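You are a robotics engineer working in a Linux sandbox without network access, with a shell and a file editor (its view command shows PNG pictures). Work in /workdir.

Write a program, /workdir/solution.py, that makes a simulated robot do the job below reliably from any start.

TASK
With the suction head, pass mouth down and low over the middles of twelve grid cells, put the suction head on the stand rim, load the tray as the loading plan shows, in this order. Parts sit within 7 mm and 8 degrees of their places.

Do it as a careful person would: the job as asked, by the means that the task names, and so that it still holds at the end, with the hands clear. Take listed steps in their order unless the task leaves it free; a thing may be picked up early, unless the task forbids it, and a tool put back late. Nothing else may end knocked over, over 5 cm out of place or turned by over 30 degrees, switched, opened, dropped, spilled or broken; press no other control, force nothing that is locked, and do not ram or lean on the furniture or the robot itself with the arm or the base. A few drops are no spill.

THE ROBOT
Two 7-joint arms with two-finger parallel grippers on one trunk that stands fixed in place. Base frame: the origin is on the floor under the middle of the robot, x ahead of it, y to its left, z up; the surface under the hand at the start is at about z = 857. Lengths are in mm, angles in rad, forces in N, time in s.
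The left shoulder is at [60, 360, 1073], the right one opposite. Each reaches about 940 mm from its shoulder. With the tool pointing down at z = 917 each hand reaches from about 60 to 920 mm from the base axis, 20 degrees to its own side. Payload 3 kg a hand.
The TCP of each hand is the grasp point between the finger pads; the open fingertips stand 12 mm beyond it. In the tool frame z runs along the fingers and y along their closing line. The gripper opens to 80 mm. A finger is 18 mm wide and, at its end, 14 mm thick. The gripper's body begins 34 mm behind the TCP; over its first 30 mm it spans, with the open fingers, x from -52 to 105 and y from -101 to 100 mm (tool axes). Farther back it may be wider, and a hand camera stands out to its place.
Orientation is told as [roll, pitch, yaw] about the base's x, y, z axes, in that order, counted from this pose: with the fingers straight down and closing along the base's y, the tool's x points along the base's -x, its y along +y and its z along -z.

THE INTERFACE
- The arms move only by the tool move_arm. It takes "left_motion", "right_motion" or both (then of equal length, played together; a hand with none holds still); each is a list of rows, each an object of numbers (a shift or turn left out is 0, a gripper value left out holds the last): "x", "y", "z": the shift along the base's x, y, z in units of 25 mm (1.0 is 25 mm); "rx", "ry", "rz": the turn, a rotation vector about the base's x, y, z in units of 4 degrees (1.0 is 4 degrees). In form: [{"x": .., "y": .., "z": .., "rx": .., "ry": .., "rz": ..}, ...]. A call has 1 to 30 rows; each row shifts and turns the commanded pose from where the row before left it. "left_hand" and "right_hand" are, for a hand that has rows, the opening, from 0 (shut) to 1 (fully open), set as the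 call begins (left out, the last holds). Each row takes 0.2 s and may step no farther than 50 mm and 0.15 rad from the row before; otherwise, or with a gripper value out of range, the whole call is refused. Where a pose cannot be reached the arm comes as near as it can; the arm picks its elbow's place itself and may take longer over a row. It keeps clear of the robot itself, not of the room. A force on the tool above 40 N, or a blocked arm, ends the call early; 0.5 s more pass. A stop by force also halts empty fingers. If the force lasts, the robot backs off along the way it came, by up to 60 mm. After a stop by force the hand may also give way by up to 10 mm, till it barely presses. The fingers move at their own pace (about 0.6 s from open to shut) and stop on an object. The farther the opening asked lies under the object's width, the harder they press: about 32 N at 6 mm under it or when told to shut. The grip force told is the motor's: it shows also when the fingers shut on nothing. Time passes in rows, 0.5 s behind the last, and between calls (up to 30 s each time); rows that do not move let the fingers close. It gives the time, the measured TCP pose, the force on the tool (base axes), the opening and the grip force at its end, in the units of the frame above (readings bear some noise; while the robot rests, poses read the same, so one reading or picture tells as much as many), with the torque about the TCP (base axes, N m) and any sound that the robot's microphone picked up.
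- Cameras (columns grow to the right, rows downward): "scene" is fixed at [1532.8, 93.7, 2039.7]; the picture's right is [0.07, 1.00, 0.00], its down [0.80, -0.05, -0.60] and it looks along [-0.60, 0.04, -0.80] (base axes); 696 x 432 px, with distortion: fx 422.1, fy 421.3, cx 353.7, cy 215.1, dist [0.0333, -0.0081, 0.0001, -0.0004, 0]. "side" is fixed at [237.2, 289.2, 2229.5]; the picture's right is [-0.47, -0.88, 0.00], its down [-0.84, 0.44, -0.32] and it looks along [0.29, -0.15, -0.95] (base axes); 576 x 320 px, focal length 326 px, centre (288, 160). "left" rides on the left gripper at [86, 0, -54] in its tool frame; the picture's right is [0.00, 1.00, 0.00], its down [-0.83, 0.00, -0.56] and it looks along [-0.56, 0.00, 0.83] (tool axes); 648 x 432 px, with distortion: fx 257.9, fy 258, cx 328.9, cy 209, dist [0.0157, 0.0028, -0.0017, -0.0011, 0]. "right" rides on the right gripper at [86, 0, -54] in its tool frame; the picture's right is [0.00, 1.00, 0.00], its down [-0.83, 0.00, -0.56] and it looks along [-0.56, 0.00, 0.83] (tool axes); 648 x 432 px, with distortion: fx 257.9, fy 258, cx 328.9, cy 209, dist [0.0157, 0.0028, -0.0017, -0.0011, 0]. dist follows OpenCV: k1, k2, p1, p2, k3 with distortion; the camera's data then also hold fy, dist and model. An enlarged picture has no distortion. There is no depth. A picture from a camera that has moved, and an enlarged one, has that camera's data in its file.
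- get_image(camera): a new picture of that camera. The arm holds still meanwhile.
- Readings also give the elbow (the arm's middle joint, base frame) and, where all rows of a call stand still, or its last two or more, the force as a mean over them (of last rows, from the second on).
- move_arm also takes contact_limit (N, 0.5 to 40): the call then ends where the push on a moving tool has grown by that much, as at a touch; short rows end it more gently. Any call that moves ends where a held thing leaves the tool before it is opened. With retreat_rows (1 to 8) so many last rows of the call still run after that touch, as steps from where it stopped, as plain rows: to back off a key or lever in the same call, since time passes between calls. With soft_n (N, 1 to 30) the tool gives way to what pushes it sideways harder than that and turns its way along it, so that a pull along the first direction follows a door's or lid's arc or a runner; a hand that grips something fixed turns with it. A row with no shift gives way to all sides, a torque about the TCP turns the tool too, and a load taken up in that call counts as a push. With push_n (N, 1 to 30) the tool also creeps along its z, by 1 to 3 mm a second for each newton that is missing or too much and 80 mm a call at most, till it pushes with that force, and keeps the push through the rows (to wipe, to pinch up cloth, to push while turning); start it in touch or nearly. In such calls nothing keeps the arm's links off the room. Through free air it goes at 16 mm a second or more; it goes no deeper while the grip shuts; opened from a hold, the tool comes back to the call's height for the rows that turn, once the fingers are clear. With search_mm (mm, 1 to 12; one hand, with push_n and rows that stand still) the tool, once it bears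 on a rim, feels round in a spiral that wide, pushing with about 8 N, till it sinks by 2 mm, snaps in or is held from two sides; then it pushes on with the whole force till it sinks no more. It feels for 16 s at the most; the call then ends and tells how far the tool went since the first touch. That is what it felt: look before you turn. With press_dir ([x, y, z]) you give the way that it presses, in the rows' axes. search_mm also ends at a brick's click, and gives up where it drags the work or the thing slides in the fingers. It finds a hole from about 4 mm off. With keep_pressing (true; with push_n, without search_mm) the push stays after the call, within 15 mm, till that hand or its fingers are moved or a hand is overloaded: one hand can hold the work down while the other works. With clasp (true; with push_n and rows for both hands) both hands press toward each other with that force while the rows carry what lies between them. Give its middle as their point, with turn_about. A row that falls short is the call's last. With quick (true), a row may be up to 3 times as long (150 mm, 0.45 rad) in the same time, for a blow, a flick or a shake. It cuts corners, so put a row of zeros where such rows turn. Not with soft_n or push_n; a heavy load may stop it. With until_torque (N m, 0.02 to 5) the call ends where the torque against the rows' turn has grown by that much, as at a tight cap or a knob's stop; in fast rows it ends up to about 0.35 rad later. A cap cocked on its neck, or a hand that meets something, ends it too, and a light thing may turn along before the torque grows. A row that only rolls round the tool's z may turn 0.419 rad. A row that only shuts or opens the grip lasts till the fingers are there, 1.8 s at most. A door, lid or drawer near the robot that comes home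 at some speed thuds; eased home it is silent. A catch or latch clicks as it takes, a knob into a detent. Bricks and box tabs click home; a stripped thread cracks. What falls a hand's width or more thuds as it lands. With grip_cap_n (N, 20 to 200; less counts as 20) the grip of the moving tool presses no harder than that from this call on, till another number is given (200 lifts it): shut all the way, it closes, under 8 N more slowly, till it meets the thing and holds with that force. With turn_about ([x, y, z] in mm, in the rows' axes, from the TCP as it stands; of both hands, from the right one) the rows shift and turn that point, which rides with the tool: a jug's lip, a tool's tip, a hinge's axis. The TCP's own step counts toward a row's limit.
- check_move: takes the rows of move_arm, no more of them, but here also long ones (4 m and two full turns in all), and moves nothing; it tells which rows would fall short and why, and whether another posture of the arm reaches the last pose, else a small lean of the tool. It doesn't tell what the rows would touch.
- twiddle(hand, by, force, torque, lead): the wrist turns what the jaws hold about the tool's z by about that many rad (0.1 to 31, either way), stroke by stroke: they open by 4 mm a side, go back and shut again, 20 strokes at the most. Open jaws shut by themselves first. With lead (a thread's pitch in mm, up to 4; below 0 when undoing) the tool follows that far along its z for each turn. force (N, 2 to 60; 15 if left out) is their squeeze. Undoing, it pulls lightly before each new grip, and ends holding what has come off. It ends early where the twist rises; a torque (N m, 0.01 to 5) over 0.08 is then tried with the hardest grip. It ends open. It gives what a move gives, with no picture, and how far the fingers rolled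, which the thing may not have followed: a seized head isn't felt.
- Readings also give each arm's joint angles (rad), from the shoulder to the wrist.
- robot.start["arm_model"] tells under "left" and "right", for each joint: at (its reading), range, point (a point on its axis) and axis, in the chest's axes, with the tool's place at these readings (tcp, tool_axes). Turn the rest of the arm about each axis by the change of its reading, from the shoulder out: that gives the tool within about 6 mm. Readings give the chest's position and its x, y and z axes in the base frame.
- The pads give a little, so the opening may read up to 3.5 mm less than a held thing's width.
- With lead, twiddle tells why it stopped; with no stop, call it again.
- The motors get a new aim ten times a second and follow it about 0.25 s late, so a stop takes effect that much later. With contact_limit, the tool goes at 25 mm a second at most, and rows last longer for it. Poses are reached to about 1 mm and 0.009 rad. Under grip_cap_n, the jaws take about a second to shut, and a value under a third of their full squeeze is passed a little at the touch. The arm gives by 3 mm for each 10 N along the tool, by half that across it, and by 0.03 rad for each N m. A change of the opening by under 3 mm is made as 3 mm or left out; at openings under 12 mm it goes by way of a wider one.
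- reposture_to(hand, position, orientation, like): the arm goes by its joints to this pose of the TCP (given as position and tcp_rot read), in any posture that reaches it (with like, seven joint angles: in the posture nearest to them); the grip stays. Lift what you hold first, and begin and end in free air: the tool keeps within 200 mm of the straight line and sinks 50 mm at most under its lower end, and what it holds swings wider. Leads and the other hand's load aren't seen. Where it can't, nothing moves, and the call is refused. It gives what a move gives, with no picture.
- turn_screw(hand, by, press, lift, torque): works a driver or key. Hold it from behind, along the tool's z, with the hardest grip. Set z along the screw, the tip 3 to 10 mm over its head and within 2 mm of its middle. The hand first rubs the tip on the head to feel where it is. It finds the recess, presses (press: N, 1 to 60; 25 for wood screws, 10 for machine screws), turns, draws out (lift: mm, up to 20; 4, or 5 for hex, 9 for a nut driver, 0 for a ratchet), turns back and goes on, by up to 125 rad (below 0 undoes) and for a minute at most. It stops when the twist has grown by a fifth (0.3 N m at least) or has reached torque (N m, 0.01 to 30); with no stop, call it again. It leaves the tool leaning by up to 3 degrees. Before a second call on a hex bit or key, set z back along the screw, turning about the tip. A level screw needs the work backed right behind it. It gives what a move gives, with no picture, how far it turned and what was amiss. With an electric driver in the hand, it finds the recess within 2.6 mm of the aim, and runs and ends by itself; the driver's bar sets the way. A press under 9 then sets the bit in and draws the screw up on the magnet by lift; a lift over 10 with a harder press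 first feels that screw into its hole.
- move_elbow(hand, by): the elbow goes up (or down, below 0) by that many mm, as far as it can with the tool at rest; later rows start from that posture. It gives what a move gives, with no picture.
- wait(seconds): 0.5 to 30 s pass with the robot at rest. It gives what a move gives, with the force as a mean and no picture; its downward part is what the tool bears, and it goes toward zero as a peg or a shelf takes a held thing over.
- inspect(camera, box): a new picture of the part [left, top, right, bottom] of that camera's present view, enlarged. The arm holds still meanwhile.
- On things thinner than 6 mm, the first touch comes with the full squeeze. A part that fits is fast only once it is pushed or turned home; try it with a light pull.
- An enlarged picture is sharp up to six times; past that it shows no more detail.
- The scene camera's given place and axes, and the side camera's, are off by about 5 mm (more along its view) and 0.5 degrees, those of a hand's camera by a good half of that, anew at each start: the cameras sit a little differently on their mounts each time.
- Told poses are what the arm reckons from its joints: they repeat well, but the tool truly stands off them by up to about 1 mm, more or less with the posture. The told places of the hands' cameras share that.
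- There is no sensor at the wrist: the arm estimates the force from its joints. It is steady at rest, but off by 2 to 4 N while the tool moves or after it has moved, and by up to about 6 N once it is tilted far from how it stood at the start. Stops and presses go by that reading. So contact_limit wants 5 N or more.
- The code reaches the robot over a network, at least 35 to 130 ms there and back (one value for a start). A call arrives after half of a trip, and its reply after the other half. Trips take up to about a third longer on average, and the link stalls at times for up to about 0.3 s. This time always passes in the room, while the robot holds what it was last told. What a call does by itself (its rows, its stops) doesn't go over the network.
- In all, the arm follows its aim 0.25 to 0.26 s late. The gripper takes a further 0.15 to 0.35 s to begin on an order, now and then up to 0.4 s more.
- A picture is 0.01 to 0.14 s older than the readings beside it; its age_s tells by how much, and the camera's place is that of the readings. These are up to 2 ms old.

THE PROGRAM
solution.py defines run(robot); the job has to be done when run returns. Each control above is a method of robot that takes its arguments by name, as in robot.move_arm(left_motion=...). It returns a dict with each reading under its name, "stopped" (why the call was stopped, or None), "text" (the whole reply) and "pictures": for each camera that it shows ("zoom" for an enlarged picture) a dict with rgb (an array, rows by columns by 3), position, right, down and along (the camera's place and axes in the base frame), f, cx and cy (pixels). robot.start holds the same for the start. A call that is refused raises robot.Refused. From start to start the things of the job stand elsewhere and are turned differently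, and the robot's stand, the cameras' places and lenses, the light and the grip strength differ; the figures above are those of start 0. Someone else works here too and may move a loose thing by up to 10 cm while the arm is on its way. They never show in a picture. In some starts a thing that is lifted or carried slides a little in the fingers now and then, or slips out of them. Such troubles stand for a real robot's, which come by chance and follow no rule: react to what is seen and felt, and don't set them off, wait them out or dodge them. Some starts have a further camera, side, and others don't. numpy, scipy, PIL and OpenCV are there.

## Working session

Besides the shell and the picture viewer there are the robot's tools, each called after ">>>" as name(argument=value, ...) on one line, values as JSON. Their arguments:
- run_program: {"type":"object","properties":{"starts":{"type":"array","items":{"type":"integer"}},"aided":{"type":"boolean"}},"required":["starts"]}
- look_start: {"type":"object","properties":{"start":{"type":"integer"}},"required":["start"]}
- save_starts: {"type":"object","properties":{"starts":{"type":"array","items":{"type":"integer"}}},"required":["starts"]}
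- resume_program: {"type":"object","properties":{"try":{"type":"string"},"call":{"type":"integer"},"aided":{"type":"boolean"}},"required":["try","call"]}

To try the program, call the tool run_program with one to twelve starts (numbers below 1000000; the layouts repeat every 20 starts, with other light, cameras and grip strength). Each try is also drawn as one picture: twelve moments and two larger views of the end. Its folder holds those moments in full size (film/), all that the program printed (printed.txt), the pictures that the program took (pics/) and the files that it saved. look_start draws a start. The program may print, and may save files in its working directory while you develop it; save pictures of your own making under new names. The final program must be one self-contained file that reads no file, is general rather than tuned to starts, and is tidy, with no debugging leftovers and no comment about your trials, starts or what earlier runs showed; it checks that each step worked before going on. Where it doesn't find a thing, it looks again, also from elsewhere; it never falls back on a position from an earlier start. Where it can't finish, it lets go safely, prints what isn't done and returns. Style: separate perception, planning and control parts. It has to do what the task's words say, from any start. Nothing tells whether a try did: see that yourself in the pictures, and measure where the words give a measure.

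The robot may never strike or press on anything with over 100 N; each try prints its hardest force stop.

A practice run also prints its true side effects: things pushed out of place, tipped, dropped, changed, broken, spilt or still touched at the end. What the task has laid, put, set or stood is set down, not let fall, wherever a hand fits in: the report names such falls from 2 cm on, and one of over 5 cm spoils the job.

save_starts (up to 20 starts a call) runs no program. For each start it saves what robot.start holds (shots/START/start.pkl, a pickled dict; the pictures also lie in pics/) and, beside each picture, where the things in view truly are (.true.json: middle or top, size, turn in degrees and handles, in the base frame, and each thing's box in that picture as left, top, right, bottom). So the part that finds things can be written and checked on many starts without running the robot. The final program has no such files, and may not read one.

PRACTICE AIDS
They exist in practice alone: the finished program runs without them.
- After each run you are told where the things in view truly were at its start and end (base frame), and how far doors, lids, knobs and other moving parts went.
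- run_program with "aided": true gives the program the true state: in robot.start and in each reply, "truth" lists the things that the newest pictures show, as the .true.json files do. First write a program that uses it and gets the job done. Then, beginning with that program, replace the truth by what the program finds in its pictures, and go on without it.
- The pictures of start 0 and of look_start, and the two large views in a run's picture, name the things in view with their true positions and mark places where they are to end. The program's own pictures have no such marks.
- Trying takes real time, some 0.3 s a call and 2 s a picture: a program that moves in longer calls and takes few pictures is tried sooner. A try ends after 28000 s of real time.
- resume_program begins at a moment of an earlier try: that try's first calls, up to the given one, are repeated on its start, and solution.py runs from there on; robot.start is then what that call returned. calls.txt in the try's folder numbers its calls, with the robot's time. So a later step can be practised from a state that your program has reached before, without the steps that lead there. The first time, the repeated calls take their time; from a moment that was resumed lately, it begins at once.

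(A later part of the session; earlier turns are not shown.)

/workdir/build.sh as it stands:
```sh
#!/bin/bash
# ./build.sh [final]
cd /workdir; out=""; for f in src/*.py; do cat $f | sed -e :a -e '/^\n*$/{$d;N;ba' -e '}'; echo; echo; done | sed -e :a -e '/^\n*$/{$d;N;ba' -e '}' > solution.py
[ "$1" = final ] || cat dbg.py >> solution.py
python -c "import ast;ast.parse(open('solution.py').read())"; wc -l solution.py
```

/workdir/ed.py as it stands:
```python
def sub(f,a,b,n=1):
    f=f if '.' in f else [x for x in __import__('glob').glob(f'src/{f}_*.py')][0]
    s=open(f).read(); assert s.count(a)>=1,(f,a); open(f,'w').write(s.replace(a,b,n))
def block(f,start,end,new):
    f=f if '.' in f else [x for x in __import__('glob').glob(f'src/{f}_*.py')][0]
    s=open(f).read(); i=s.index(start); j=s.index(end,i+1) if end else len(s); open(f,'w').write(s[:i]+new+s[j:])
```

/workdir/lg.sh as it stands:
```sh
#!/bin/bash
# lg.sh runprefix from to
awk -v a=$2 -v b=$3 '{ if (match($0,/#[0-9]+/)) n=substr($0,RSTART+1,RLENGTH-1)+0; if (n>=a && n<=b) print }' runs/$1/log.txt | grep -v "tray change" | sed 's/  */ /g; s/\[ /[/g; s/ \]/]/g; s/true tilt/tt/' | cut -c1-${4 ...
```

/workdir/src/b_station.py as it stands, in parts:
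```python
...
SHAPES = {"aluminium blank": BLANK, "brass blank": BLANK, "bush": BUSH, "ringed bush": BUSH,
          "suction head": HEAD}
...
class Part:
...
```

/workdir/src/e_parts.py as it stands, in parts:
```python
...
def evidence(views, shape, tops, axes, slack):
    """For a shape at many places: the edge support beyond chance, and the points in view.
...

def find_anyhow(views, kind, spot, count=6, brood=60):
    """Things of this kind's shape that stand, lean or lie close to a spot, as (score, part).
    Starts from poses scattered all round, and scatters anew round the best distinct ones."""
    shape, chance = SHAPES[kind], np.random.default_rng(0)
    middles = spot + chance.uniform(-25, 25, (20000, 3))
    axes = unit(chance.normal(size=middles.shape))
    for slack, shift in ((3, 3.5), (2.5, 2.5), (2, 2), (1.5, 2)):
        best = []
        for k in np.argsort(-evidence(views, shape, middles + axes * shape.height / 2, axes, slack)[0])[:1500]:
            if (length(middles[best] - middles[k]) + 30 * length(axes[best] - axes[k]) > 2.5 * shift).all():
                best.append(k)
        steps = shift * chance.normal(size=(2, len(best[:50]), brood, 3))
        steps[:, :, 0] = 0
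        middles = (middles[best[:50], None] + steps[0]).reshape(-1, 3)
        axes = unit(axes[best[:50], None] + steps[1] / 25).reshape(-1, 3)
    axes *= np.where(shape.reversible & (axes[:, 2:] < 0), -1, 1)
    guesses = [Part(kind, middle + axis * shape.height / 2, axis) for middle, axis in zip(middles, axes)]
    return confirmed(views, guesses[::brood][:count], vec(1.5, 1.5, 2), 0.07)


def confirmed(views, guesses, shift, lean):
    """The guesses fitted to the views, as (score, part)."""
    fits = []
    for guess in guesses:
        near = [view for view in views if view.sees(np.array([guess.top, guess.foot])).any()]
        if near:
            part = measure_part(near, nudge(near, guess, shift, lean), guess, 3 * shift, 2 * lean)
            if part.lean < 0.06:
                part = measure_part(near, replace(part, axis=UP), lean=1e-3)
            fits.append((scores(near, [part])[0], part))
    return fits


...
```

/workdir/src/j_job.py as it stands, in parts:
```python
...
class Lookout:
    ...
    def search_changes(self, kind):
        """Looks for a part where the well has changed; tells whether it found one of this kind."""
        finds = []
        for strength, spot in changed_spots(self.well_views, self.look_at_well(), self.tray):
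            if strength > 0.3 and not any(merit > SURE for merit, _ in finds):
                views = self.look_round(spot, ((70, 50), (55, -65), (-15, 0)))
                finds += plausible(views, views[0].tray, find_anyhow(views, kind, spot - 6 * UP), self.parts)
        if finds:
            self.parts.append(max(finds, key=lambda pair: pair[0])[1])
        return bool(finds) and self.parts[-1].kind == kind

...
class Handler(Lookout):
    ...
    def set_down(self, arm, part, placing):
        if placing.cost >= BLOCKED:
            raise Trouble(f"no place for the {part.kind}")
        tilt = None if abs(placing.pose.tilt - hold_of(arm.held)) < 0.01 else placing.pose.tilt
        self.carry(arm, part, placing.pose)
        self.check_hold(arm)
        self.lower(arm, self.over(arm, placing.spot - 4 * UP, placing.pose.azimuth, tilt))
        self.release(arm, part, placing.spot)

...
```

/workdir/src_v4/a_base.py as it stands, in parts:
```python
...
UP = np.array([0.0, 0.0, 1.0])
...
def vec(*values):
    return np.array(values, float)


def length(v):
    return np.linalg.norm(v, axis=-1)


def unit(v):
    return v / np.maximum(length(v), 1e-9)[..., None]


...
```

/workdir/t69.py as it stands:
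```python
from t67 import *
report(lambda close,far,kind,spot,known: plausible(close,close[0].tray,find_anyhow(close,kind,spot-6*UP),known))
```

```bash
cd /workdir; python - <<'E'
from ed import *
s=open('src/e_parts.py').read()
a=s.index('def find_anyhow'); b=s.index('def confirmed')
s=s[:a]+'''def find_anyhow(views, kind, spot, kept=150, brood=30):
    """Things of this kind's shape that stand, lean or lie close to a spot, as (score, part).
    Starts from poses scattered all round, and scatters anew round the best distinct ones."""
    shape, chance = SHAPES[kind], np.random.default_rng(0)
    middles = spot + chance.normal(size=(25000, 3)) * vec(12, 12, 10)
    axes = unit(chance.normal(size=middles.shape))
    for slack, shift in ((2, 3), (1.5, 2.5), (1, 2), (1, 1)):
        best = []
        for k in np.argsort(-evidence(views, shape, middles + axes * shape.height / 2, axes, slack)[0]):
            if (length(middles[best] - middles[k]) + 30 * length(axes[best] - axes[k]) > 12).all():
                best.append(k)
                if len(best) == kept:
                    break
        steps = shift * chance.normal(size=(2, len(best), brood, 3))
        steps[:, :, 0] = 0
        middles = (middles[best, None] + steps[0]).reshape(-1, 3)
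        axes = unit(axes[best, None] + steps[1] / 25).reshape(-1, 3)
    axes *= np.where(shape.reversible & (axes[:, 2:] < 0), -1, 1)
    guesses = [Part(kind, middles[k] + axes[k] * shape.height / 2, axes[k]) for k in range(0, len(axes), brood)]
    return confirmed(views, guesses[:6], vec(1.5, 1.5, 2), 0.07)


'''+s[b:]
open('src/e_parts.py','w').write(s)
sub('j','spot - 6 * UP','spot - 4 * UP')
E
sed -i 's/spot-6/spot-4/' t69.py; python t69.py
```

```text
3 87 bush st0.72 tilt 81 -> s0.29 lean 80 e1.8 cpu 23
3 162 bush st0.73 tilt 80 -> s0.37 lean 79 e1.1 cpu 21
3 169 bush st0.27 tilt None ->  cpu 20
3 193 bush st0.7 tilt 101 -> s0.30 lean 101 e2.0 cpu 21
3 246 alum st0.71 tilt 74 -> s0.47 lean 74 e0.7 cpu 8
3 325 alum st0.74 tilt 10 -> s0.57 lean 11 e1.7 cpu 7
3 394 alum st0.84 tilt 94 -> s0.45 lean 84 e1.8 cpu 7
3 485 alum st0.62 tilt 90 -> s0.45 lean 90 e1.5 cpu 8
3 553 bush st0.74 tilt 101 -> s0.31 lean 101 e1.4 cpu 19
3 559 bush st0.71 tilt 0 -> s0.45 lean 0 e1.6 cpu 19
16 88 bush st0.62 tilt 0 -> s0.44 lean 0 e1.0 cpu 20
16 148 bush st0.78 tilt 93 -> s0.33 lean 93 e1.1 cpu 22
16 233 alum st0.81 tilt 60 -> s0.56 lean 61 e1.1 cpu 8
16 316 alum st0.68 tilt 0 -> s0.61 lean 0 e1.2 cpu 7
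16 377 alum st0.85 tilt 56 -> s0.57 lean 59 e1.0 cpu 8
16 448 alum st0.68 tilt 90 -> s0.45 lean 90 e0.6 cpu 7
16 460 bush st0.27 tilt None ->  cpu 24
16 535 bush st0.68 tilt 83 -> s0.35 lean 82 e0.9 cpu 23
10 140 alum st0.84 tilt 90 -> s0.54 lean 90 e0.4 cpu 10
10 220 alum st0.72 tilt 0 -> s0.53 lean 0 e1.0 cpu 8
10 267 alum st0.84 tilt 8 -> s0.55 lean 7 e1.0 cpu 8
10 319 alum st0.73 tilt 6 -> s0.62 lean 5 e2.0 cpu 8
10 352 alum st0.73 tilt 0 -> s0.62 lean 0 e1.1 cpu 8
10 451 alum st0.64 tilt 0 -> s0.63 lean 0 e1.3 cpu 8
```

```bash
cd /workdir; ./build.sh; python -m pyflakes solution.py 2>/dev/null | head; grep -n "^DROPS" dbg.py
```

```text
2138 solution.py
69:DROPS = 2
```

>>> run_program(starts=[3,18,7], aided=true)

```text
start 3: the program ran to its end; ended at 1178 s after 492 calls; force stops 0; side effects: none; picture: runs/028_start3/film.png
truly, at the start (base frame, mm): suction head middle [789.0, -189.0, 890.0], turned -104.0 degrees; steel cell grid middle [802.0, 51.0, 817.0], turned -90.0 degrees; stand rim top [850.0, -222.0, 860.0], turned -90.0 degrees; aluminium blank middle [594.0, 594.0, 900.0], turned 108.0 degrees; aluminium blank middle [827.0, 450.0, 900.0], turned -123.0 degrees; aluminium blank middle [534.0, 454.0, 903.0], turned 136.0 degrees; aluminium blank middle [898.0, 484.0, 900.0], turned 151.0 degrees; aluminium blank middle [825.0, 562.0, 900.0], turned -77.0 degrees; aluminium blank middle [754.0, 387.0, 900.0], turned -174.0 degrees; brass blank middle [711.0, 653.0, 900.0], turned 22.0 degrees; brass blank middle [805.0, 636.0, 900.0], turned -142.0 degrees; machined bush middle [438.0, -558.0, 899.0], turned 40.0 degrees; machined bush middle [515.0, -626.0, 902.0], turned -88.0 degrees; machined bush middle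 [529.0, -553.0, 899.0], turned 38.0 degrees; vent button middle [789.0, -189.0, 922.0], slid to -0.0 (shut 0.0, open 3.0); square cover plate middle [522.0, -335.0, 871.0], turned -89.0 degrees
truly, at the end (base frame, mm): suction head middle [789.0, -189.0, 890.0], turned -104.0 degrees; steel cell grid middle [803.0, 50.0, 817.0], turned -90.0 degrees; stand rim top [850.0, -222.0, 860.0], turned -90.0 degrees; aluminium blank middle [594.0, 594.0, 900.0], turned 108.0 degrees; aluminium blank middle [637.0, -46.0, 825.0], turned 177.0 degrees; aluminium blank middle [772.0, -46.0, 825.0], turned 109.0 degrees; aluminium blank middle [704.0, 18.0, 825.0], turned 90.0 degrees; aluminium blank middle [825.0, 562.0, 900.0], turned -77.0 degrees; aluminium blank middle [703.0, -46.0, 825.0], turned 108.0 degrees; brass blank middle [711.0, 653.0, 900.0], turned 22.0 degrees; brass blank middle [639.0, 79.0, 825.0], turned -156.0 degrees; machined bush middle [834.0, 20.0, 824.0], turned 112.0 degrees; machined bush middle [515.0, -626.0, 902.0], turned -88.0 degrees; machined bush middle [833.0, -46.0, 824.0], turned 14.0 degrees; black nest plate middle [704.0, -14.0, 800.0], turned -90.0 degrees; sliding carrier plate middle [780.0, 56.0, 826.0], slid to 0.0 (shut 0.0, open 240.0)
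truly, parts that move: vent button slides from 0 (shut) to 3 (open) mm: -0 at the start, -0 to -0 on the way, -0 at the end; sliding carrier plate slides from 0 (shut) to 240 (open) mm: 0 at the start, 0 to 0 on the way, 0 at the end; gauge carriage slides from 0 (shut) to 85 (open) mm: 0 at the start, 0 to 0 on the way, 0 at the end; gauge power key slides from 0 (shut) to 2 (open) mm: -0 at the start, -0 to -0 on the way, -0 at the end; abrasive disc turns from 0 (shut) to 360 (open) degrees: 0 at the start, 0 to 0 on the way, 0 at the end; gauge plunger slides from 0 (shut) to 25 (open) mm: -0 at the start, -0 to -0 on the way, -0 at the end
#73 the bush slipped out
#136 the bush is not where it was
#157 the aluminium blank slipped out
#196 the aluminium blank is not where it was
#235 the aluminium blank slipped out
#297 the brass blank slipped out
#363 the aluminium blank slipped out
#409 the bush slipped out
#457 the aluminium blank slipped out

start 18: the program ran to its end; ended at 1453 s after 582 calls; force stops 0; side effects: none; picture: runs/028_start18/film.png
truly, at the start (base frame, mm): suction head middle [693.0, -468.0, 890.0], turned 178.0 degrees; steel cell grid middle [802.0, -198.0, 817.0], turned -90.0 degrees; stand rim top [850.0, -472.0, 860.0], turned -90.0 degrees; aluminium blank middle [542.0, 215.0, 902.0], turned -51.0 degrees; aluminium blank middle [798.0, 245.0, 900.0], turned 115.0 degrees; aluminium blank middle [862.0, 453.0, 900.0], turned 58.0 degrees; aluminium blank middle [861.0, 372.0, 900.0], turned 129.0 degrees; aluminium blank middle [806.0, 161.0, 900.0], turned 178.0 degrees; aluminium blank middle [747.0, 362.0, 900.0], turned -148.0 degrees; brass blank middle [890.0, 240.0, 900.0], turned -125.0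 degrees; brass blank middle [537.0, 382.0, 900.0], turned 126.0 degrees; machined bush middle [533.0, -923.0, 902.0], turned -90.0 degrees; machined bush middle [500.0, -806.0, 899.0], turned -110.0 degrees; machined bush middle [418.0, -878.0, 899.0], turned 54.0 degrees; gauge power key middle [674.0, 520.0, 1021.0], slid to -0.0 (shut 0.0, open 2.0); marker pen middle [530.0, 600.0, 879.0], turned -98.0 degrees
truly, at the end (base frame, mm): suction head middle [693.0, -468.0, 890.0], turned 178.0 degrees; steel cell grid middle [802.0, -199.0, 817.0], turned -90.0 degrees; stand rim top [850.0, -472.0, 860.0], turned -90.0 degrees; aluminium blank middle [704.0, -296.0, 825.0], turned -112.0 degrees; aluminium blank middle [637.0, -296.0, 825.0], turned 100.0 degrees; aluminium blank middle [862.0, 453.0, 900.0], turned 58.0 degrees; aluminium blank middle [861.0, 372.0, 900.0], turned 129.0 degrees; aluminium blank middle [291.0, -86.0, 900.0], turned 144.0 degrees; aluminium blank middle [704.0, -232.0, 825.0], turned 155.0 degrees; brass blank middle [637.0, -169.0, 825.0], turned -141.0 degrees; brass blank middle [703.0, -169.0, 825.0], turned -56.0 degrees; machined bush middle [901.0, -296.0, 824.0], turned -70.0 degrees; machined bush middle [833.0, -296.0, 824.0], turned 161.0 degrees; machined bush middle [418.0, -878.0, 899.0], turned 54.0 degrees; sliding carrier plate middle [780.0, -194.0, 826.0], slid to 0.0 (shut 0.0, open 240.0); black nest plate middle [704.0, -264.0, 800.0], turned -90.0 degrees
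truly, parts that move: gauge power key slides from 0 (shut) to 2 (open) mm: -0 at the start, -0 to -0 on the way, -0 at the end; vent button slides from 0 (shut) to 3 (open) mm: -0 at the start, -0 to -0 on the way, -0 at the end; sliding carrier plate slides from 0 (shut) to 240 (open) mm: 0 at the start, 0 to 0 on the way, 0 at the end; gauge carriage slides from 0 (shut) to 85 (open) mm: 0 at the start, 0 to 0 on the way, 0 at the end; gauge plunger slides from 0 (shut) to 25 (open) mm: -0 at the start, -0 to -0 on the way, -0 at the end; press lever turns from 0 (shut) to 70 (open) degrees: -0 at the start, -0 to -0 on the way, -0 at the end; parts scale tare button slides from 0 (shut) to 2 (open) mm: -0 at the start, -0 to -0 on the way, -0 at the end; abrasive disc turns from 0 (shut) to 360 (open) degrees: 0 at the start, 0 to 0 on the way, 0 at the end
#76 the bush slipped out
#140 the bush slipped out
#166 the bush slipped out
#185 the aluminium blank slipped out
#221 the left arm was held up on its way
#260 the aluminium blank slipped out
#323 the brass blank slipped out
#380 the bush is not where it was
#404 the bush slipped out
#452 the aluminium blank slipped out
#488 the aluminium blank slipped out
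#528 the brass blank slipped out

start 7: the program ran to its end; ended at 1554 s after 648 calls; force stops 0; side effects: none; picture: runs/028_start7/film.png
truly, at the start (base frame, mm): suction head middle [675.0, -248.0, 890.0], turned -43.0 degrees; steel cell grid middle [802.0, 1.0, 817.0], turned -90.0 degrees; stand rim top [850.0, -272.0, 860.0], turned -90.0 degrees; aluminium blank middle [656.0, 360.0, 900.0], turned -129.0 degrees; aluminium blank middle [868.0, 454.0, 900.0], turned -59.0 degrees; aluminium blank middle [479.0, 341.0, 902.0], turned 143.0 degrees; aluminium blank middle [810.0, 406.0, 900.0], turned 91.0 degrees; aluminium blank middle [814.0, 540.0, 900.0], turned 13.0 degrees; aluminium blank middle [810.0, 464.0, 900.0], turned 179.0 degrees; brass blank middle [753.0, 601.0, 900.0], turned -25.0 degrees; brass blank middle [617.0, 595.0, 900.0], turned 126.0 degrees; machined bush middle [438.0, -634.0, 899.0], turned -103.0 degrees; machined bush middle [354.0, -695.0, 899.0], turned -62.0 degrees; machined bush middle [727.0, -649.0, 899.0], turned -131.0 degrees; vent button middle [675.0, -248.0, 922.0], slid to -0.0 (shut 0.0, open 3.0); square cover plate middle [522.0, -385.0, 871.0], turned -89.0 degrees
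truly, at the end (base frame, mm): suction head middle [680.0, -253.0, 890.0], turned -39.0 degrees; steel cell grid middle [803.0, 1.0, 817.0], turned -90.0 degrees; stand rim top [850.0, -272.0, 860.0], turned -90.0 degrees; aluminium blank middle [772.0, -32.0, 825.0], turned 130.0 degrees; aluminium blank middle [868.0, 454.0, 900.0], turned -59.0 degrees; aluminium blank middle [704.0, -97.0, 825.0], turned 70.0 degrees; aluminium blank middle [636.0, -31.0, 825.0], turned -61.0 degrees; aluminium blank middle [814.0, 540.0, 900.0], turned 13.0 degrees; aluminium blank middle [810.0, 464.0, 900.0], turned 179.0 degrees; brass blank middle [753.0, 601.0, 900.0], turned -25.0 degrees; brass blank middle [638.0, 32.0, 825.0], turned 136.0 degrees; machined bush middle [900.0, -97.0, 824.0], turned -34.0 degrees; machined bush middle [834.0, -31.0, 824.0], turned -76.0 degrees; machined bush middle [833.0, -97.0, 824.0], turned -56.0 degrees; sliding carrier plate middle [780.0, 6.0, 826.0], slid to 0.0 (shut 0.0, open 240.0); steel parts tray middle [801.0, 1.0, 812.0], turned -90.0 degrees
truly, parts that move: vent button slides from 0 (shut) to 3 (open) mm: -0 at the start, -0 to -0 on the way, -0 at the end; sliding carrier plate slides from 0 (shut) to 240 (open) mm: 0 at the start, 0 to 0 on the way, 0 at the end; gauge carriage slides from 0 (shut) to 85 (open) mm: 0 at the start, 0 to 0 on the way, 0 at the end; gauge power key slides from 0 (shut) to 2 (open) mm: -0 at the start, -0 to -0 on the way, -0 at the end; gauge plunger slides from 0 (shut) to 25 (open) mm: -0 at the start, -0 to -0 on the way, -0 at the end; abrasive disc turns from 0 (shut) to 360 (open) degrees: 0 at the start, 0 to 0 on the way, 0 at the end
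#74 the bush slipped out
#125 the bush slipped out
#194 the aluminium blank slipped out
#264 the aluminium blank slipped out
#314 the brass blank slipped out
#401 the aluminium blank slipped out
#450 the bush slipped out
#473 the aluminium blank is not where it was
#504 the aluminium blank slipped out
#550 the bush slipped out
#582 no clear way for the bush
```

```bash
cd /workdir; for s in 3 18 7; do echo == $s; grep -h "changes\|CHANGED\|TEST DROP\|!!\|ENOUGH\|^end" runs/028_start$s/log.txt | cut -c1-170; done
```

```text
== 3
#73 TEST DROP at [ -64.3 -194.    76. ]
#73 !! the bush slipped out
#83 changes 0.78 [ -77. -182.]; 0.03 [183. 102.]; 0.01 [-173.  -98.] cpu 121
#91 CHANGED True -> bush top[ 736.9 -167.6  868.6] lean 64 at[ -72.3 -190.8   16.3] axis[ 2.  -8.8  4.4] err[ 1.1 -0.2 -1.1] true tilt 65 cpu 139
#136 !! the bush is not where it was
#157 TEST DROP at [-49.5 154.2  76.7]
#157 !! the aluminium blank slipped out
#167 changes 0.79 [-79. 194.]; 0.25 [-203.    4.]; 0.10 [-235.  184.] cpu 179
#173 CHANGED True -> alumi top[722.2 270.  873. ] lean 61 at[-81.1 195.5  19.3] axis[0.  8.7 4.8] err[ 0.1  1.7 -0.6] true tilt 60 cpu 189
#196 !! the aluminium blank is not where it was
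#235 TEST DROP at [-111.8  151.2   75.4]
#235 !! the aluminium blank slipped out
#245 changes 0.77 [-145.  198.]; 0.27 [-205.    6.]; 0.18 [-231.  188.] cpu 209
#251 CHANGED True -> alumi top[658.4 268.6 869.2] lean 66 at[-144.7  192.5   18. ] axis[-0.   9.1  4.1] err[0.5 1.2 0. ] true tilt 65 cpu 217
#297 TEST DROP at [-140.3  163.6   88.6]
#297 !! the brass blank slipped out
#307 changes 0.86 [-147.  154.]; 0.26 [-201.    4.]; 0.15 [-229.  186.] cpu 226
#313 CHANGED True -> brass top[656.8 246.6 847.5] lean 100 at[-147.   167.    11.8] axis[ 0.6  9.8 -1.8] err[ 0.9  2.2 -0.1] true tilt 76 cpu 236
#363 TEST DROP at [-250.1   39.4   90.4]
#363 !! the aluminium blank slipped out
#373 changes 0.73 [-281.   56.]; 0.16 [-173.  -38.]; 0.14 [-107.   48.] cpu 247
#379 CHANGED True -> alumi top[527.2 103.4 890.2] lean 8 at[-271.7   54.6   19.1] axis[-1.3 -0.   9.9] err[ 0.2  0.4 -0.5] true tilt 8 cpu 256
#409 TEST DROP at [ -45.8 -159.4   70.5]
#409 !! the bush slipped out
#420 changes 0.69 [ -89. -174.]; 0.28 [-199.    8.]; 0.16 [-229.  188.] cpu 264
#428 CHANGED True -> bush top[ 721.5 -127.6  887.4] lean 9 at[ -82.8 -172.    17.6] axis[ 0.  -1.5  9.9] err[ 1.4 -0.2 -1.2] true tilt 9 cpu 286
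#457 TEST DROP at [-89.5 184.9  89.2]
#457 !! the aluminium blank slipped out
#469 changes 0.75 [-45. 190.]; 0.28 [-201.    4.]; 0.14 [-231.  188.] cpu 298
#475 CHANGED True -> alumi top[757.1 241.3 889.3] lean 0 at[-45.2 192.2  18.5] axis[-0. -0. 10.] err[1.1 1.4 0.3] true tilt 0 cpu 308
ENOUGH
end t1178 calls 492 cpu 312
== 18
#76 TEST DROP at [-112.6 -169.8   73.3]
#76 !! the bush slipped out
#86 changes 0.73 [-155. -182.]; 0.04 [ 301. -134.]; 0.02 [143. -96.] cpu 114
#92 CHANGED True -> bush top[ 647.8 -418.9  871.1] lean 62 at[-153.2 -193.5   17.3] axis[-0.5 -8.8  4.7] err[ 0.3  1.7 -0.7] true tilt 63 cpu 133
#140 TEST DROP at [-171.5 -180.1   88.2]
#140 !! the bush slipped out
#150 changes 0.71 [-155. -166.]; 0.06 [  13. -106.]; 0.03 [ 303. -138.] cpu 144
#156 CHANGED True -> bush top[ 649.7 -327.7  855.4] lean 80 at[-153.2 -155.9   10.5] axis[0.1 9.8 1.8] err[ 0.3  0.8 -0.7] true tilt 81 cpu 165
#166 !! the bush slipped out
#185 !! the aluminium blank slipped out
#195 changes 0.12 [-335.  108.]; 0.11 [-49. 226.]; 0.07 [  13. -110.] cpu 193
#195 CHANGED False -> bush top[407.9 -79.8 926.9] lean 0 at[-394.1  120.9   58.1] axis[-0. -0. 10.] err[ 0.9  1.2 -1.1] true tilt 0 cpu 194
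#221 !! the left arm was held up on its way
#260 TEST DROP at [-126.8  164.8   88.9]
#260 !! the aluminium blank slipped out
#271 changes 0.75 [-125.  190.]; 0.69 [-119.  142.]; 0.14 [-119. -110.] cpu 299
#277 CHANGED True -> alumi top[686.2 -58.4 857.9] lean 78 at[-120.3  170.2   12. ] axis[ 1.6 -9.7  2.1] err[ 0.5  0.6 -0.3] true tilt 77 cpu 309
#323 TEST DROP at [-140.4  176.9   89. ]
#323 !! the brass blank slipped out
#334 changes 0.87 [-151.  156.]; 0.16 [-117. -112.]; 0.14 [-105.  -46.] cpu 317
#340 CHANGED True -> brass top[646.5 -67.9 861.7] lean 76 at[-149.7  160.4   14. ] axis[-1.8 -9.5  2.5] err[-0.2  1.7  0.2] true tilt 73 cpu 326
#380 !! the bush is not where it was
#404 TEST DROP at [-246.3    1.    94.4]
#404 !! the bush slipped out
#414 changes 0.72 [-279.  -50.]; 0.38 [-211. -110.]; 0.22 [-119. -110.] cpu 362
#423 CHANGED True -> bush top[ 519.8 -248.6  885.5] lean 0 at[-282.2  -47.3   15.5] axis[ 0. -0. 10.] err[ 0.8  1.4 -1.5] true tilt 0 cpu 388
#452 TEST DROP at [-247.2  408.   111.9]
#452 !! the aluminium blank slipped out
#488 !! the aluminium blank slipped out
#528 TEST DROP at [-127.4  128.    73.1]
#528 !! the brass blank slipped out
#539 changes 0.87 [-121.  186.]; 0.36 [-213. -116.]; 0.22 [-177.   56.] cpu 449
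#545 CHANGED True -> brass top[683.   17.4 871.1] lean 64 at[-122.5  190.5   18.4] axis[1.1 8.9 4.3] err[-0.4  0.6  0.1] true tilt 62 cpu 460
ENOUGH
end t1453 calls 582 cpu 468
== 7
#74 TEST DROP at [-168.2 -192.9   83.5]
#74 !! the bush slipped out
#84 changes 0.68 [-191. -178.]; 0.25 [-287.  -76.]; 0.06 [-295. -196.] cpu 116
#92 CHANGED True -> bush top[ 616.4 -175.   888.6] lean 9 at[-186.7 -170.2   19.8] axis[-0.1 -1.6  9.9] err[ 0.7  0.7 -1. ] true tilt 10 cpu 134
#125 TEST DROP at [-187.7 -162.5   82.6]
#125 !! the bush slipped out
#135 changes 0.68 [-159. -170.]; 0.17 [-289.  -66.]; 0.06 [-295. -196.] cpu 142
#143 CHANGED True -> bush top[ 650.1 -126.5  855.8] lean 81 at[-154.4 -155.2   11. ] axis[0.4 9.9 1.6] err[ 0.9 -0.1  0.1] true tilt 81 cpu 162
#194 TEST DROP at [-92.7 184.7  87.4]
#194 !! the aluminium blank slipped out
#204 changes 0.81 [-71. 188.]; 0.29 [-211. -102.]; 0.27 [-207.   18.] cpu 174
#210 CHANGED True -> alumi top[700.2 167.8 849.2] lean 87 at[-78.3 184.4   7.6] axis[-8.3 -5.5  0.6] err[-0.9  0.4 -0.6] true tilt 87 cpu 186
#264 TEST DROP at [-288.5  -98.3  101.4]
#264 !! the aluminium blank slipped out
#275 changes 0.72 [-277.  -62.]; 0.27 [-207.   26.]; 0.13 [-49. -46.] cpu 197
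#285 CHANGED True -> alumi top[530.6 -58.6 890.5] lean 10 at[-265.9  -58.1   21.2] axis[-1.7  0.   9.9] err[ 1.7  0.4 -0.1] true tilt 10 cpu 206
#314 TEST DROP at [-159.3  169.4   85.4]
#314 !! the brass blank slipped out
#327 changes 0.87 [-139.  184.]; 0.27 [-205.   22.]; 0.17 [-49. -46.] cpu 212
#333 CHANGED True -> brass top[622.4 194.1 845.5] lean 91 at[-149.9  187.1    6.6] axis[-9.7  2.5 -0.2] err[-0.6  0.7 -0.8] true tilt 90 cpu 222
#401 TEST DROP at [-282.7  -33.8   96.7]
#401 !! the aluminium blank slipped out
#411 changes 0.73 [-275.  -10.]; 0.18 [-51. -46.]; 0.17 [-199.  -88.] cpu 234
#419 CHANGED True -> alumi top[530.4  -4.1 890.4] lean 10 at[-267.7   -4.6   21. ] axis[-1.7  0.   9.9] err[ 1.5  0.8 -0.2] true tilt 10 cpu 243
#450 TEST DROP at [-119.7 -144.5   68.2]
#450 !! the bush slipped out
#461 changes 0.64 [-159. -162.]; 0.32 [-197.    4.]; 0.29 [-213.  154.] cpu 250
#469 CHANGED True -> bush top[ 648.4 -164.1  889.2] lean 0 at[-153.7 -163.2   19.9] axis[-0.  0. 10.] err[ 1.5  0.9 -0.8] true tilt 0 cpu 275
#473 !! the aluminium blank is not where it was
#485 changes 0.78 [-97. -32.]; 0.29 [-209. -102.]; 0.28 [-195.    6.] cpu 279
#493 CHANGED True -> alumi top[705.  -31.3 854.7] lean 0 at[-97.  -30.5 -15.5] axis[-0.  0. 10.] err[ 1.   0.7 -0.3] true tilt 0 cpu 289
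#504 TEST DROP at [-109.2  -40.9   71.3]
#504 !! the aluminium blank slipped out
#514 changes 0.79 [-95. -32.]; 0.28 [-209. -102.]; 0.28 [-197.    4.] cpu 295
#522 CHANGED True -> alumi top[706.4 -31.8 854.6] lean 0 at[-95.7 -30.9 -15.6] axis[ 0.  0. 10.] err[ 1.4  0.2 -0.4] true tilt 0 cpu 306
#550 TEST DROP at [-121.6 -159.9   78.7]
#550 !! the bush slipped out
#560 changes 0.69 [-145. -184.]; 0.29 [-211. -100.]; 0.28 [-185.   10.] cpu 317
#571 CHANGED True -> bush top[ 660.2 -213.   859.8] lean 78 at[-142.4 -183.7   13.9] axis[-0.5 -9.8  2. ] err[ 1.5  1.4 -0. ] true tilt 79 cpu 337
#582 !! no clear way for the bush
ENOUGH
end t1554 calls 646 cpu 358
```

```bash
cd /workdir; ./lg.sh 028_start18 156 260 200; echo; ./lg.sh 028_start18 340 404 200
```

```text
 #156 anyhow 0.31 0.13 0.28 0.31 0.12 0.07
#156 CHANGED True -> bush top[649.7 -327.7 855.4] lean 80 at[-153.2 -155.9 10.5] axis[0.1 9.8 1.8] err[0.3 0.8 -0.7] tt 81 cpu 165
#156 t395 PICK right bush top[649.7 -327.7 855.4] lean 80 tilt 0.90 swing 1.6 hold -0.49 cost 6.5
 #159 review bush top[649.8 -327.9 855.3] lean 80 err[0.3 0.6 -0.7] tt 81
 #161 review bush top[650.2 -327.5 855.3] lean 80 err[0.6 1. -0.8] tt 81
 #164 hold -0.49 side -0.0 top[-4.1 0.1 -4.5] s0.42 gap 25.5 foot[-152.1 -185.4 27.8] lean 80 q3 -0.8 err[-0. 0.9 -0.3] tt 81
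 #164 SET at [416.8 -5.7 869.8] tilt -0.49
 #166 STOP stopped in row 20 (right hand): the held thing left the tool; the commanded pose is now the measured one
#166 !! the bush slipped out
#176 find bush [-513. -263. 62. 312.] lean 0.00: bush top[407.9 -79.8 926.9] lean 0 s0.43
#176 t457 PICK right alumi top[805.6 161.3 929.6] lean 0 tilt 0.70 swing -0.0 hold 0.70 cost 2.6
 #179 review alumi top[806.1 161.9 929.4] lean 0 err[0.1 1. -0.6] tt 0
 #181 review alumi top[806.1 161.8 929.2] lean 0 err[0.1 0.8 -0.8] tt 0
 #184 hold 0.70 side 0.0 top[1.5 0.1 -0.9] s0.30 gap 34.6 foot[4.4 361.6 54.] lean 0 q3 0.0 err[0.1 0.6 -1.1] tt 0
 #184 INSERT (2, 3) seat[-29.8 -95.9 -45.]
 #185 STOP stopped in row 8 (right hand): the held thing left the tool; the commanded pose is now the measured one
#185 !! the aluminium blank slipped out
#195 changes 0.12 [-335. 108.]; 0.11 [-49. 226.]; 0.07 [13. -110.] cpu 193
#195 CHANGED False -> bush top[407.9 -79.8 926.9] lean 0 at[-394.1 120.9 58.1] axis[-0. -0. 10.] err[0.9 1.2 -1.1] tt 0 cpu 194
#204 find alumi [-192. 58. 98. 348.] lean 0.00: 
#204 find alumi [-192. 58. 98. 348.] lean 1.57: alumi top[738. 78.8 877.3] lean 89 s0.37; alumi top[675. -87.7 866.3] lean 101 s0.21
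#204 find alumi [-192. 58. 98. 348.] lean 0.50: 
#204 find alumi [-192. 58. 98. 348.] lean 1.00: 
 #208 remeasure alumi top[738.4 79. 876.7] lean 90 s0.49 err[0.2 -0.1 -0.4] tt 90
 #208 EXAMINE alumi top[738.4 79. 876.7] lean 90 s0.49 err[0.2 -0.1 -0.4] tt 90
#208 t566 PICK left alumi top[738.4 79. 876.7] lean 90 tilt -0.25 swing 2.4 hold 1.32 cost 5.0
 #212 review alumi top[737.8 79. 876.5] lean 91 err[-0.1 -0. -0.2] tt 90
 #214 review alumi top[738.1 78.8 877.5] lean 90 err[0.1 -0.3 0.5] tt 90
 #218 hold 1.31 side -0.4 top[7.7 -0. -2.4] s0.22 gap 34.3 foot[-38.1 225.5 48.8] lean 90 q3 -0.5 err[-0.2 0.4 -0.4] tt 90
 #218 SET at [417.2 -200.7 869.8] tilt 1.31
 #221 TEXT left hand out of reach, approached as far as the arm can: row 10 (row 10: the arm would meet the robot's body; short by 6.0 mm and 0.017 rad
#221 !! the left arm was held up on its way
 #221 SET at [417.2 -200.7 869.8] tilt 1.31
 #222 TEXT left hand out of reach, approached as far as the arm can: row 1 (row 1: the arm would meet the robot's body; short by 6.0 mm and 0.035 rad)
 #223 STOP stopped in row 2 (left hand): the force on the tool changed by as much as was asked; the commanded pose now lies on the row's line
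 #225 TEXT left hand out of reach, approached as far as the arm can: row 3 (row 3: the arm would meet the other arm; short by 25.0 mm and 0.0 rad)
#225 t605 PICK right alumi top[541.5 220.1 931.9] lean 9 tilt 0.35 swing -0.3 hold 0.50 cost 0.8
 #226 TEXT left hand out of reach, approached as far as the arm can: row 1 (row 1: the arm would meet the other arm; short by 13.0 mm and 0.017 rad)
 #227 TEXT left hand out of reach, approached as far as the arm can: row 1 (row 1: the arm would meet the other arm; short by 13.0 mm and 0.017 rad)
 #228 untwist left from [2.2 -0.1 -1.9 2.3 -0.4 0.1 -2.8]
 to [0.8 0.3 -0.4 1.6 -0.1 1.3 -1.5] off 1
 #234 review alumi top[542.3 221. 931.8] lean 9 err[0.4 1.1 0.2] tt 10
 #236 review alumi top[542.3 221.7 931.9] lean 10 err[0. 1.3 0.4] tt 10
 #239 hold 0.51 side -2.4 top[1.4 -0. -1.4] s0.44 gap 34.8 foot[-260.1 411.9 56.7] lean 10 q3 0.2 err[0.2 1.4 0.1] tt 9
 #239 INSERT (1, 3) seat[-97.3 -95.9 -45.]
 #241 hold 0.51 side -0.8 top[1.7 -0.2 -0.8] s0.59 gap 34.3 foot[-147.1 -98.4 11.] lean 1 q3 -0.0 err[0.1 0.7 -0.2] tt 1
 #244 hold 0.51 side -0.7 top[1.7 -0. -0.9] s0.45 gap 34.3 foot[-97.6 -95.6 -41.7] lean 1 q3 0.0 err[0.6 1.3 0.] tt 1
 #248 released off[0.4 -0. -0.1] lean 1 err[0.4 0.8 -0.3] tt 0
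#248 t657 PICK left alumi top[798. 245.2 929.9] lean 0 tilt 0.60 swing 0.5 hold 0.60 cost 1.4
 #252 review alumi top[797.5 244.9 930.] lean 0 err[-0.4 -0. -0.] tt 0
 #254 review alumi top[797.8 245. 930.1] lean 0 err[-0.2 0.1 0.1] tt 0
 #257 hold 0.61 side -0.1 top[1.7 0.1 -1.6] s0.42 gap 34.6 foot[-3.5 445. 53.9] lean 1 q3 -0.5 err[-0.2 0. 0.5] tt 0
 #257 INSERT (1, 2) seat[-98.4 -30.5 -45.]
#260 TEST DROP at [-126.8 164.8 88.9]
#260 !! the aluminium blank slipped out

 #340 anyhow 0.44 0.43 0.44 0.44 0.44 0.44
#340 CHANGED True -> brass top[646.5 -67.9 861.7] lean 76 at[-149.7 160.4 14.] axis[-1.8 -9.5 2.5] err[-0.2 1.7 0.2] tt 73 cpu 326
#340 t850 PICK right brass top[646.5 -67.9 861.7] lean 76 tilt -0.45 swing 2.2 hold 0.87 cost 3.5
 #344 review brass top[646.8 -68.1 861.5] lean 75 err[0.2 1.4 -0.2] tt 73
 #346 review brass top[646.8 -67.4 861.6] lean 75 err[0.2 2.1 -0.] tt 73
 #349 hold 0.86 side 0.0 top[4.7 0. -4.2] s0.18 gap 34.6 foot[-145.8 189.5 27.3] lean 75 q3 -0.1 err[0.4 2.1 0.2] tt 73
 #349 SET at [416.8 -200.1 870.2] tilt 0.86
 #352 hold 0.86 side 0.1 top[4.2 0.1 -4.6] s0.35 gap 34.6 foot[-384.2 0.6 53.8] lean 0 q3 -0.6 err[0.7 2.5 -1.] tt 2
 #354 STOP stopped in row 4 (right hand): the force on the tool changed by as much as was asked; the commanded pose now lies on the row's lin
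 #358 released off[-1.8 -2.4 0.] lean 0 err[-0.1 1.3 0.2] tt 0
#358 t894 PICK left brass top[415. -202.5 930.2] lean 0 tilt 0.50 swing 0.0 hold 0.50 cost 0.2
 #362 review brass top[414.8 -204.3 930.2] lean 1 err[-0.1 -0.6 0.2] tt 0
 #364 review brass top[414.8 -204.6 930.4] lean 1 err[-0.4 -0.8 0.4] tt 0
 #367 hold 0.50 side -0.3 top[1.5 0.1 -1.9] s0.38 gap 34.6 foot[-386.4 -3.9 54.3] lean 0 q3 0.4 err[-0.4 -0.9 -0.] tt 1
 #367 INSERT (0, 1) seat[-164.6 32.2 -45.]
 #369 hold 0.51 side 0.9 top[2.5 0.3 -1.1] s0.33 gap 34.6 foot[-201.2 66. 11.2] lean 1 q3 0.3 err[1.1 -1.3 2.8] tt 1
 #372 hold 0.51 side -0.2 top[1.9 0.4 -1.3] s0.35 gap 34.6 foot[-165.3 31.7 -41.3] lean 0 q3 0.3 err[0.5 -1.2 1.7] tt 1
 #376 released off[-0.4 -0.1 0.] lean 1 err[-0.3 -0.2 1.1] tt 0
#376 t930 PICK left alumi top[290.7 -85.6 929.9] lean 0 tilt 0.50 swing 0.9 hold 0.50 cost 0.5
 #379 refind failed bush top[407.9 -79.8 926.9] lean 0 s-0.06
#380 !! the bush is not where it was
 #382 untwist right from [2.7 -0.6 -1.9 1.6 -0.7 1.5 -1.2]
 to [0.8 0.3 -0.4 1.6 -0.1 1.2 -1.6] off 0
#392 find bush [-519. -269. -3. 247.] lean 0.00: bush top[325.4 -72.3 926.7] lean 0 s0.42
#392 t968 PICK right bush top[325.4 -72.3 926.7] lean 0 tilt 0.50 swing 3.6 hold 0.50 cost 1.6
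 #396 review bush top[325.8 -71.7 926.7] lean 0 err[0.8 1.2 -1.3] tt 0
 #398 review bush top[325.3 -71.8 926.9] lean 1 err[0.5 1.3 -1.1] tt 0
 #401 hold 0.50 side -0.0 top[1.2 0. -1.2] s0.41 gap 25.5 foot[-477. 128.7 54.5] lean 0 q3 -0.0 err[0.5 1.4 -0.3] tt 0
 #401 INSERT (3, 2) seat[29.3 -30.7 -45.]
#404 TEST DROP at [-246.3 1. 94.4]
#404 !! the bush slipped out
```

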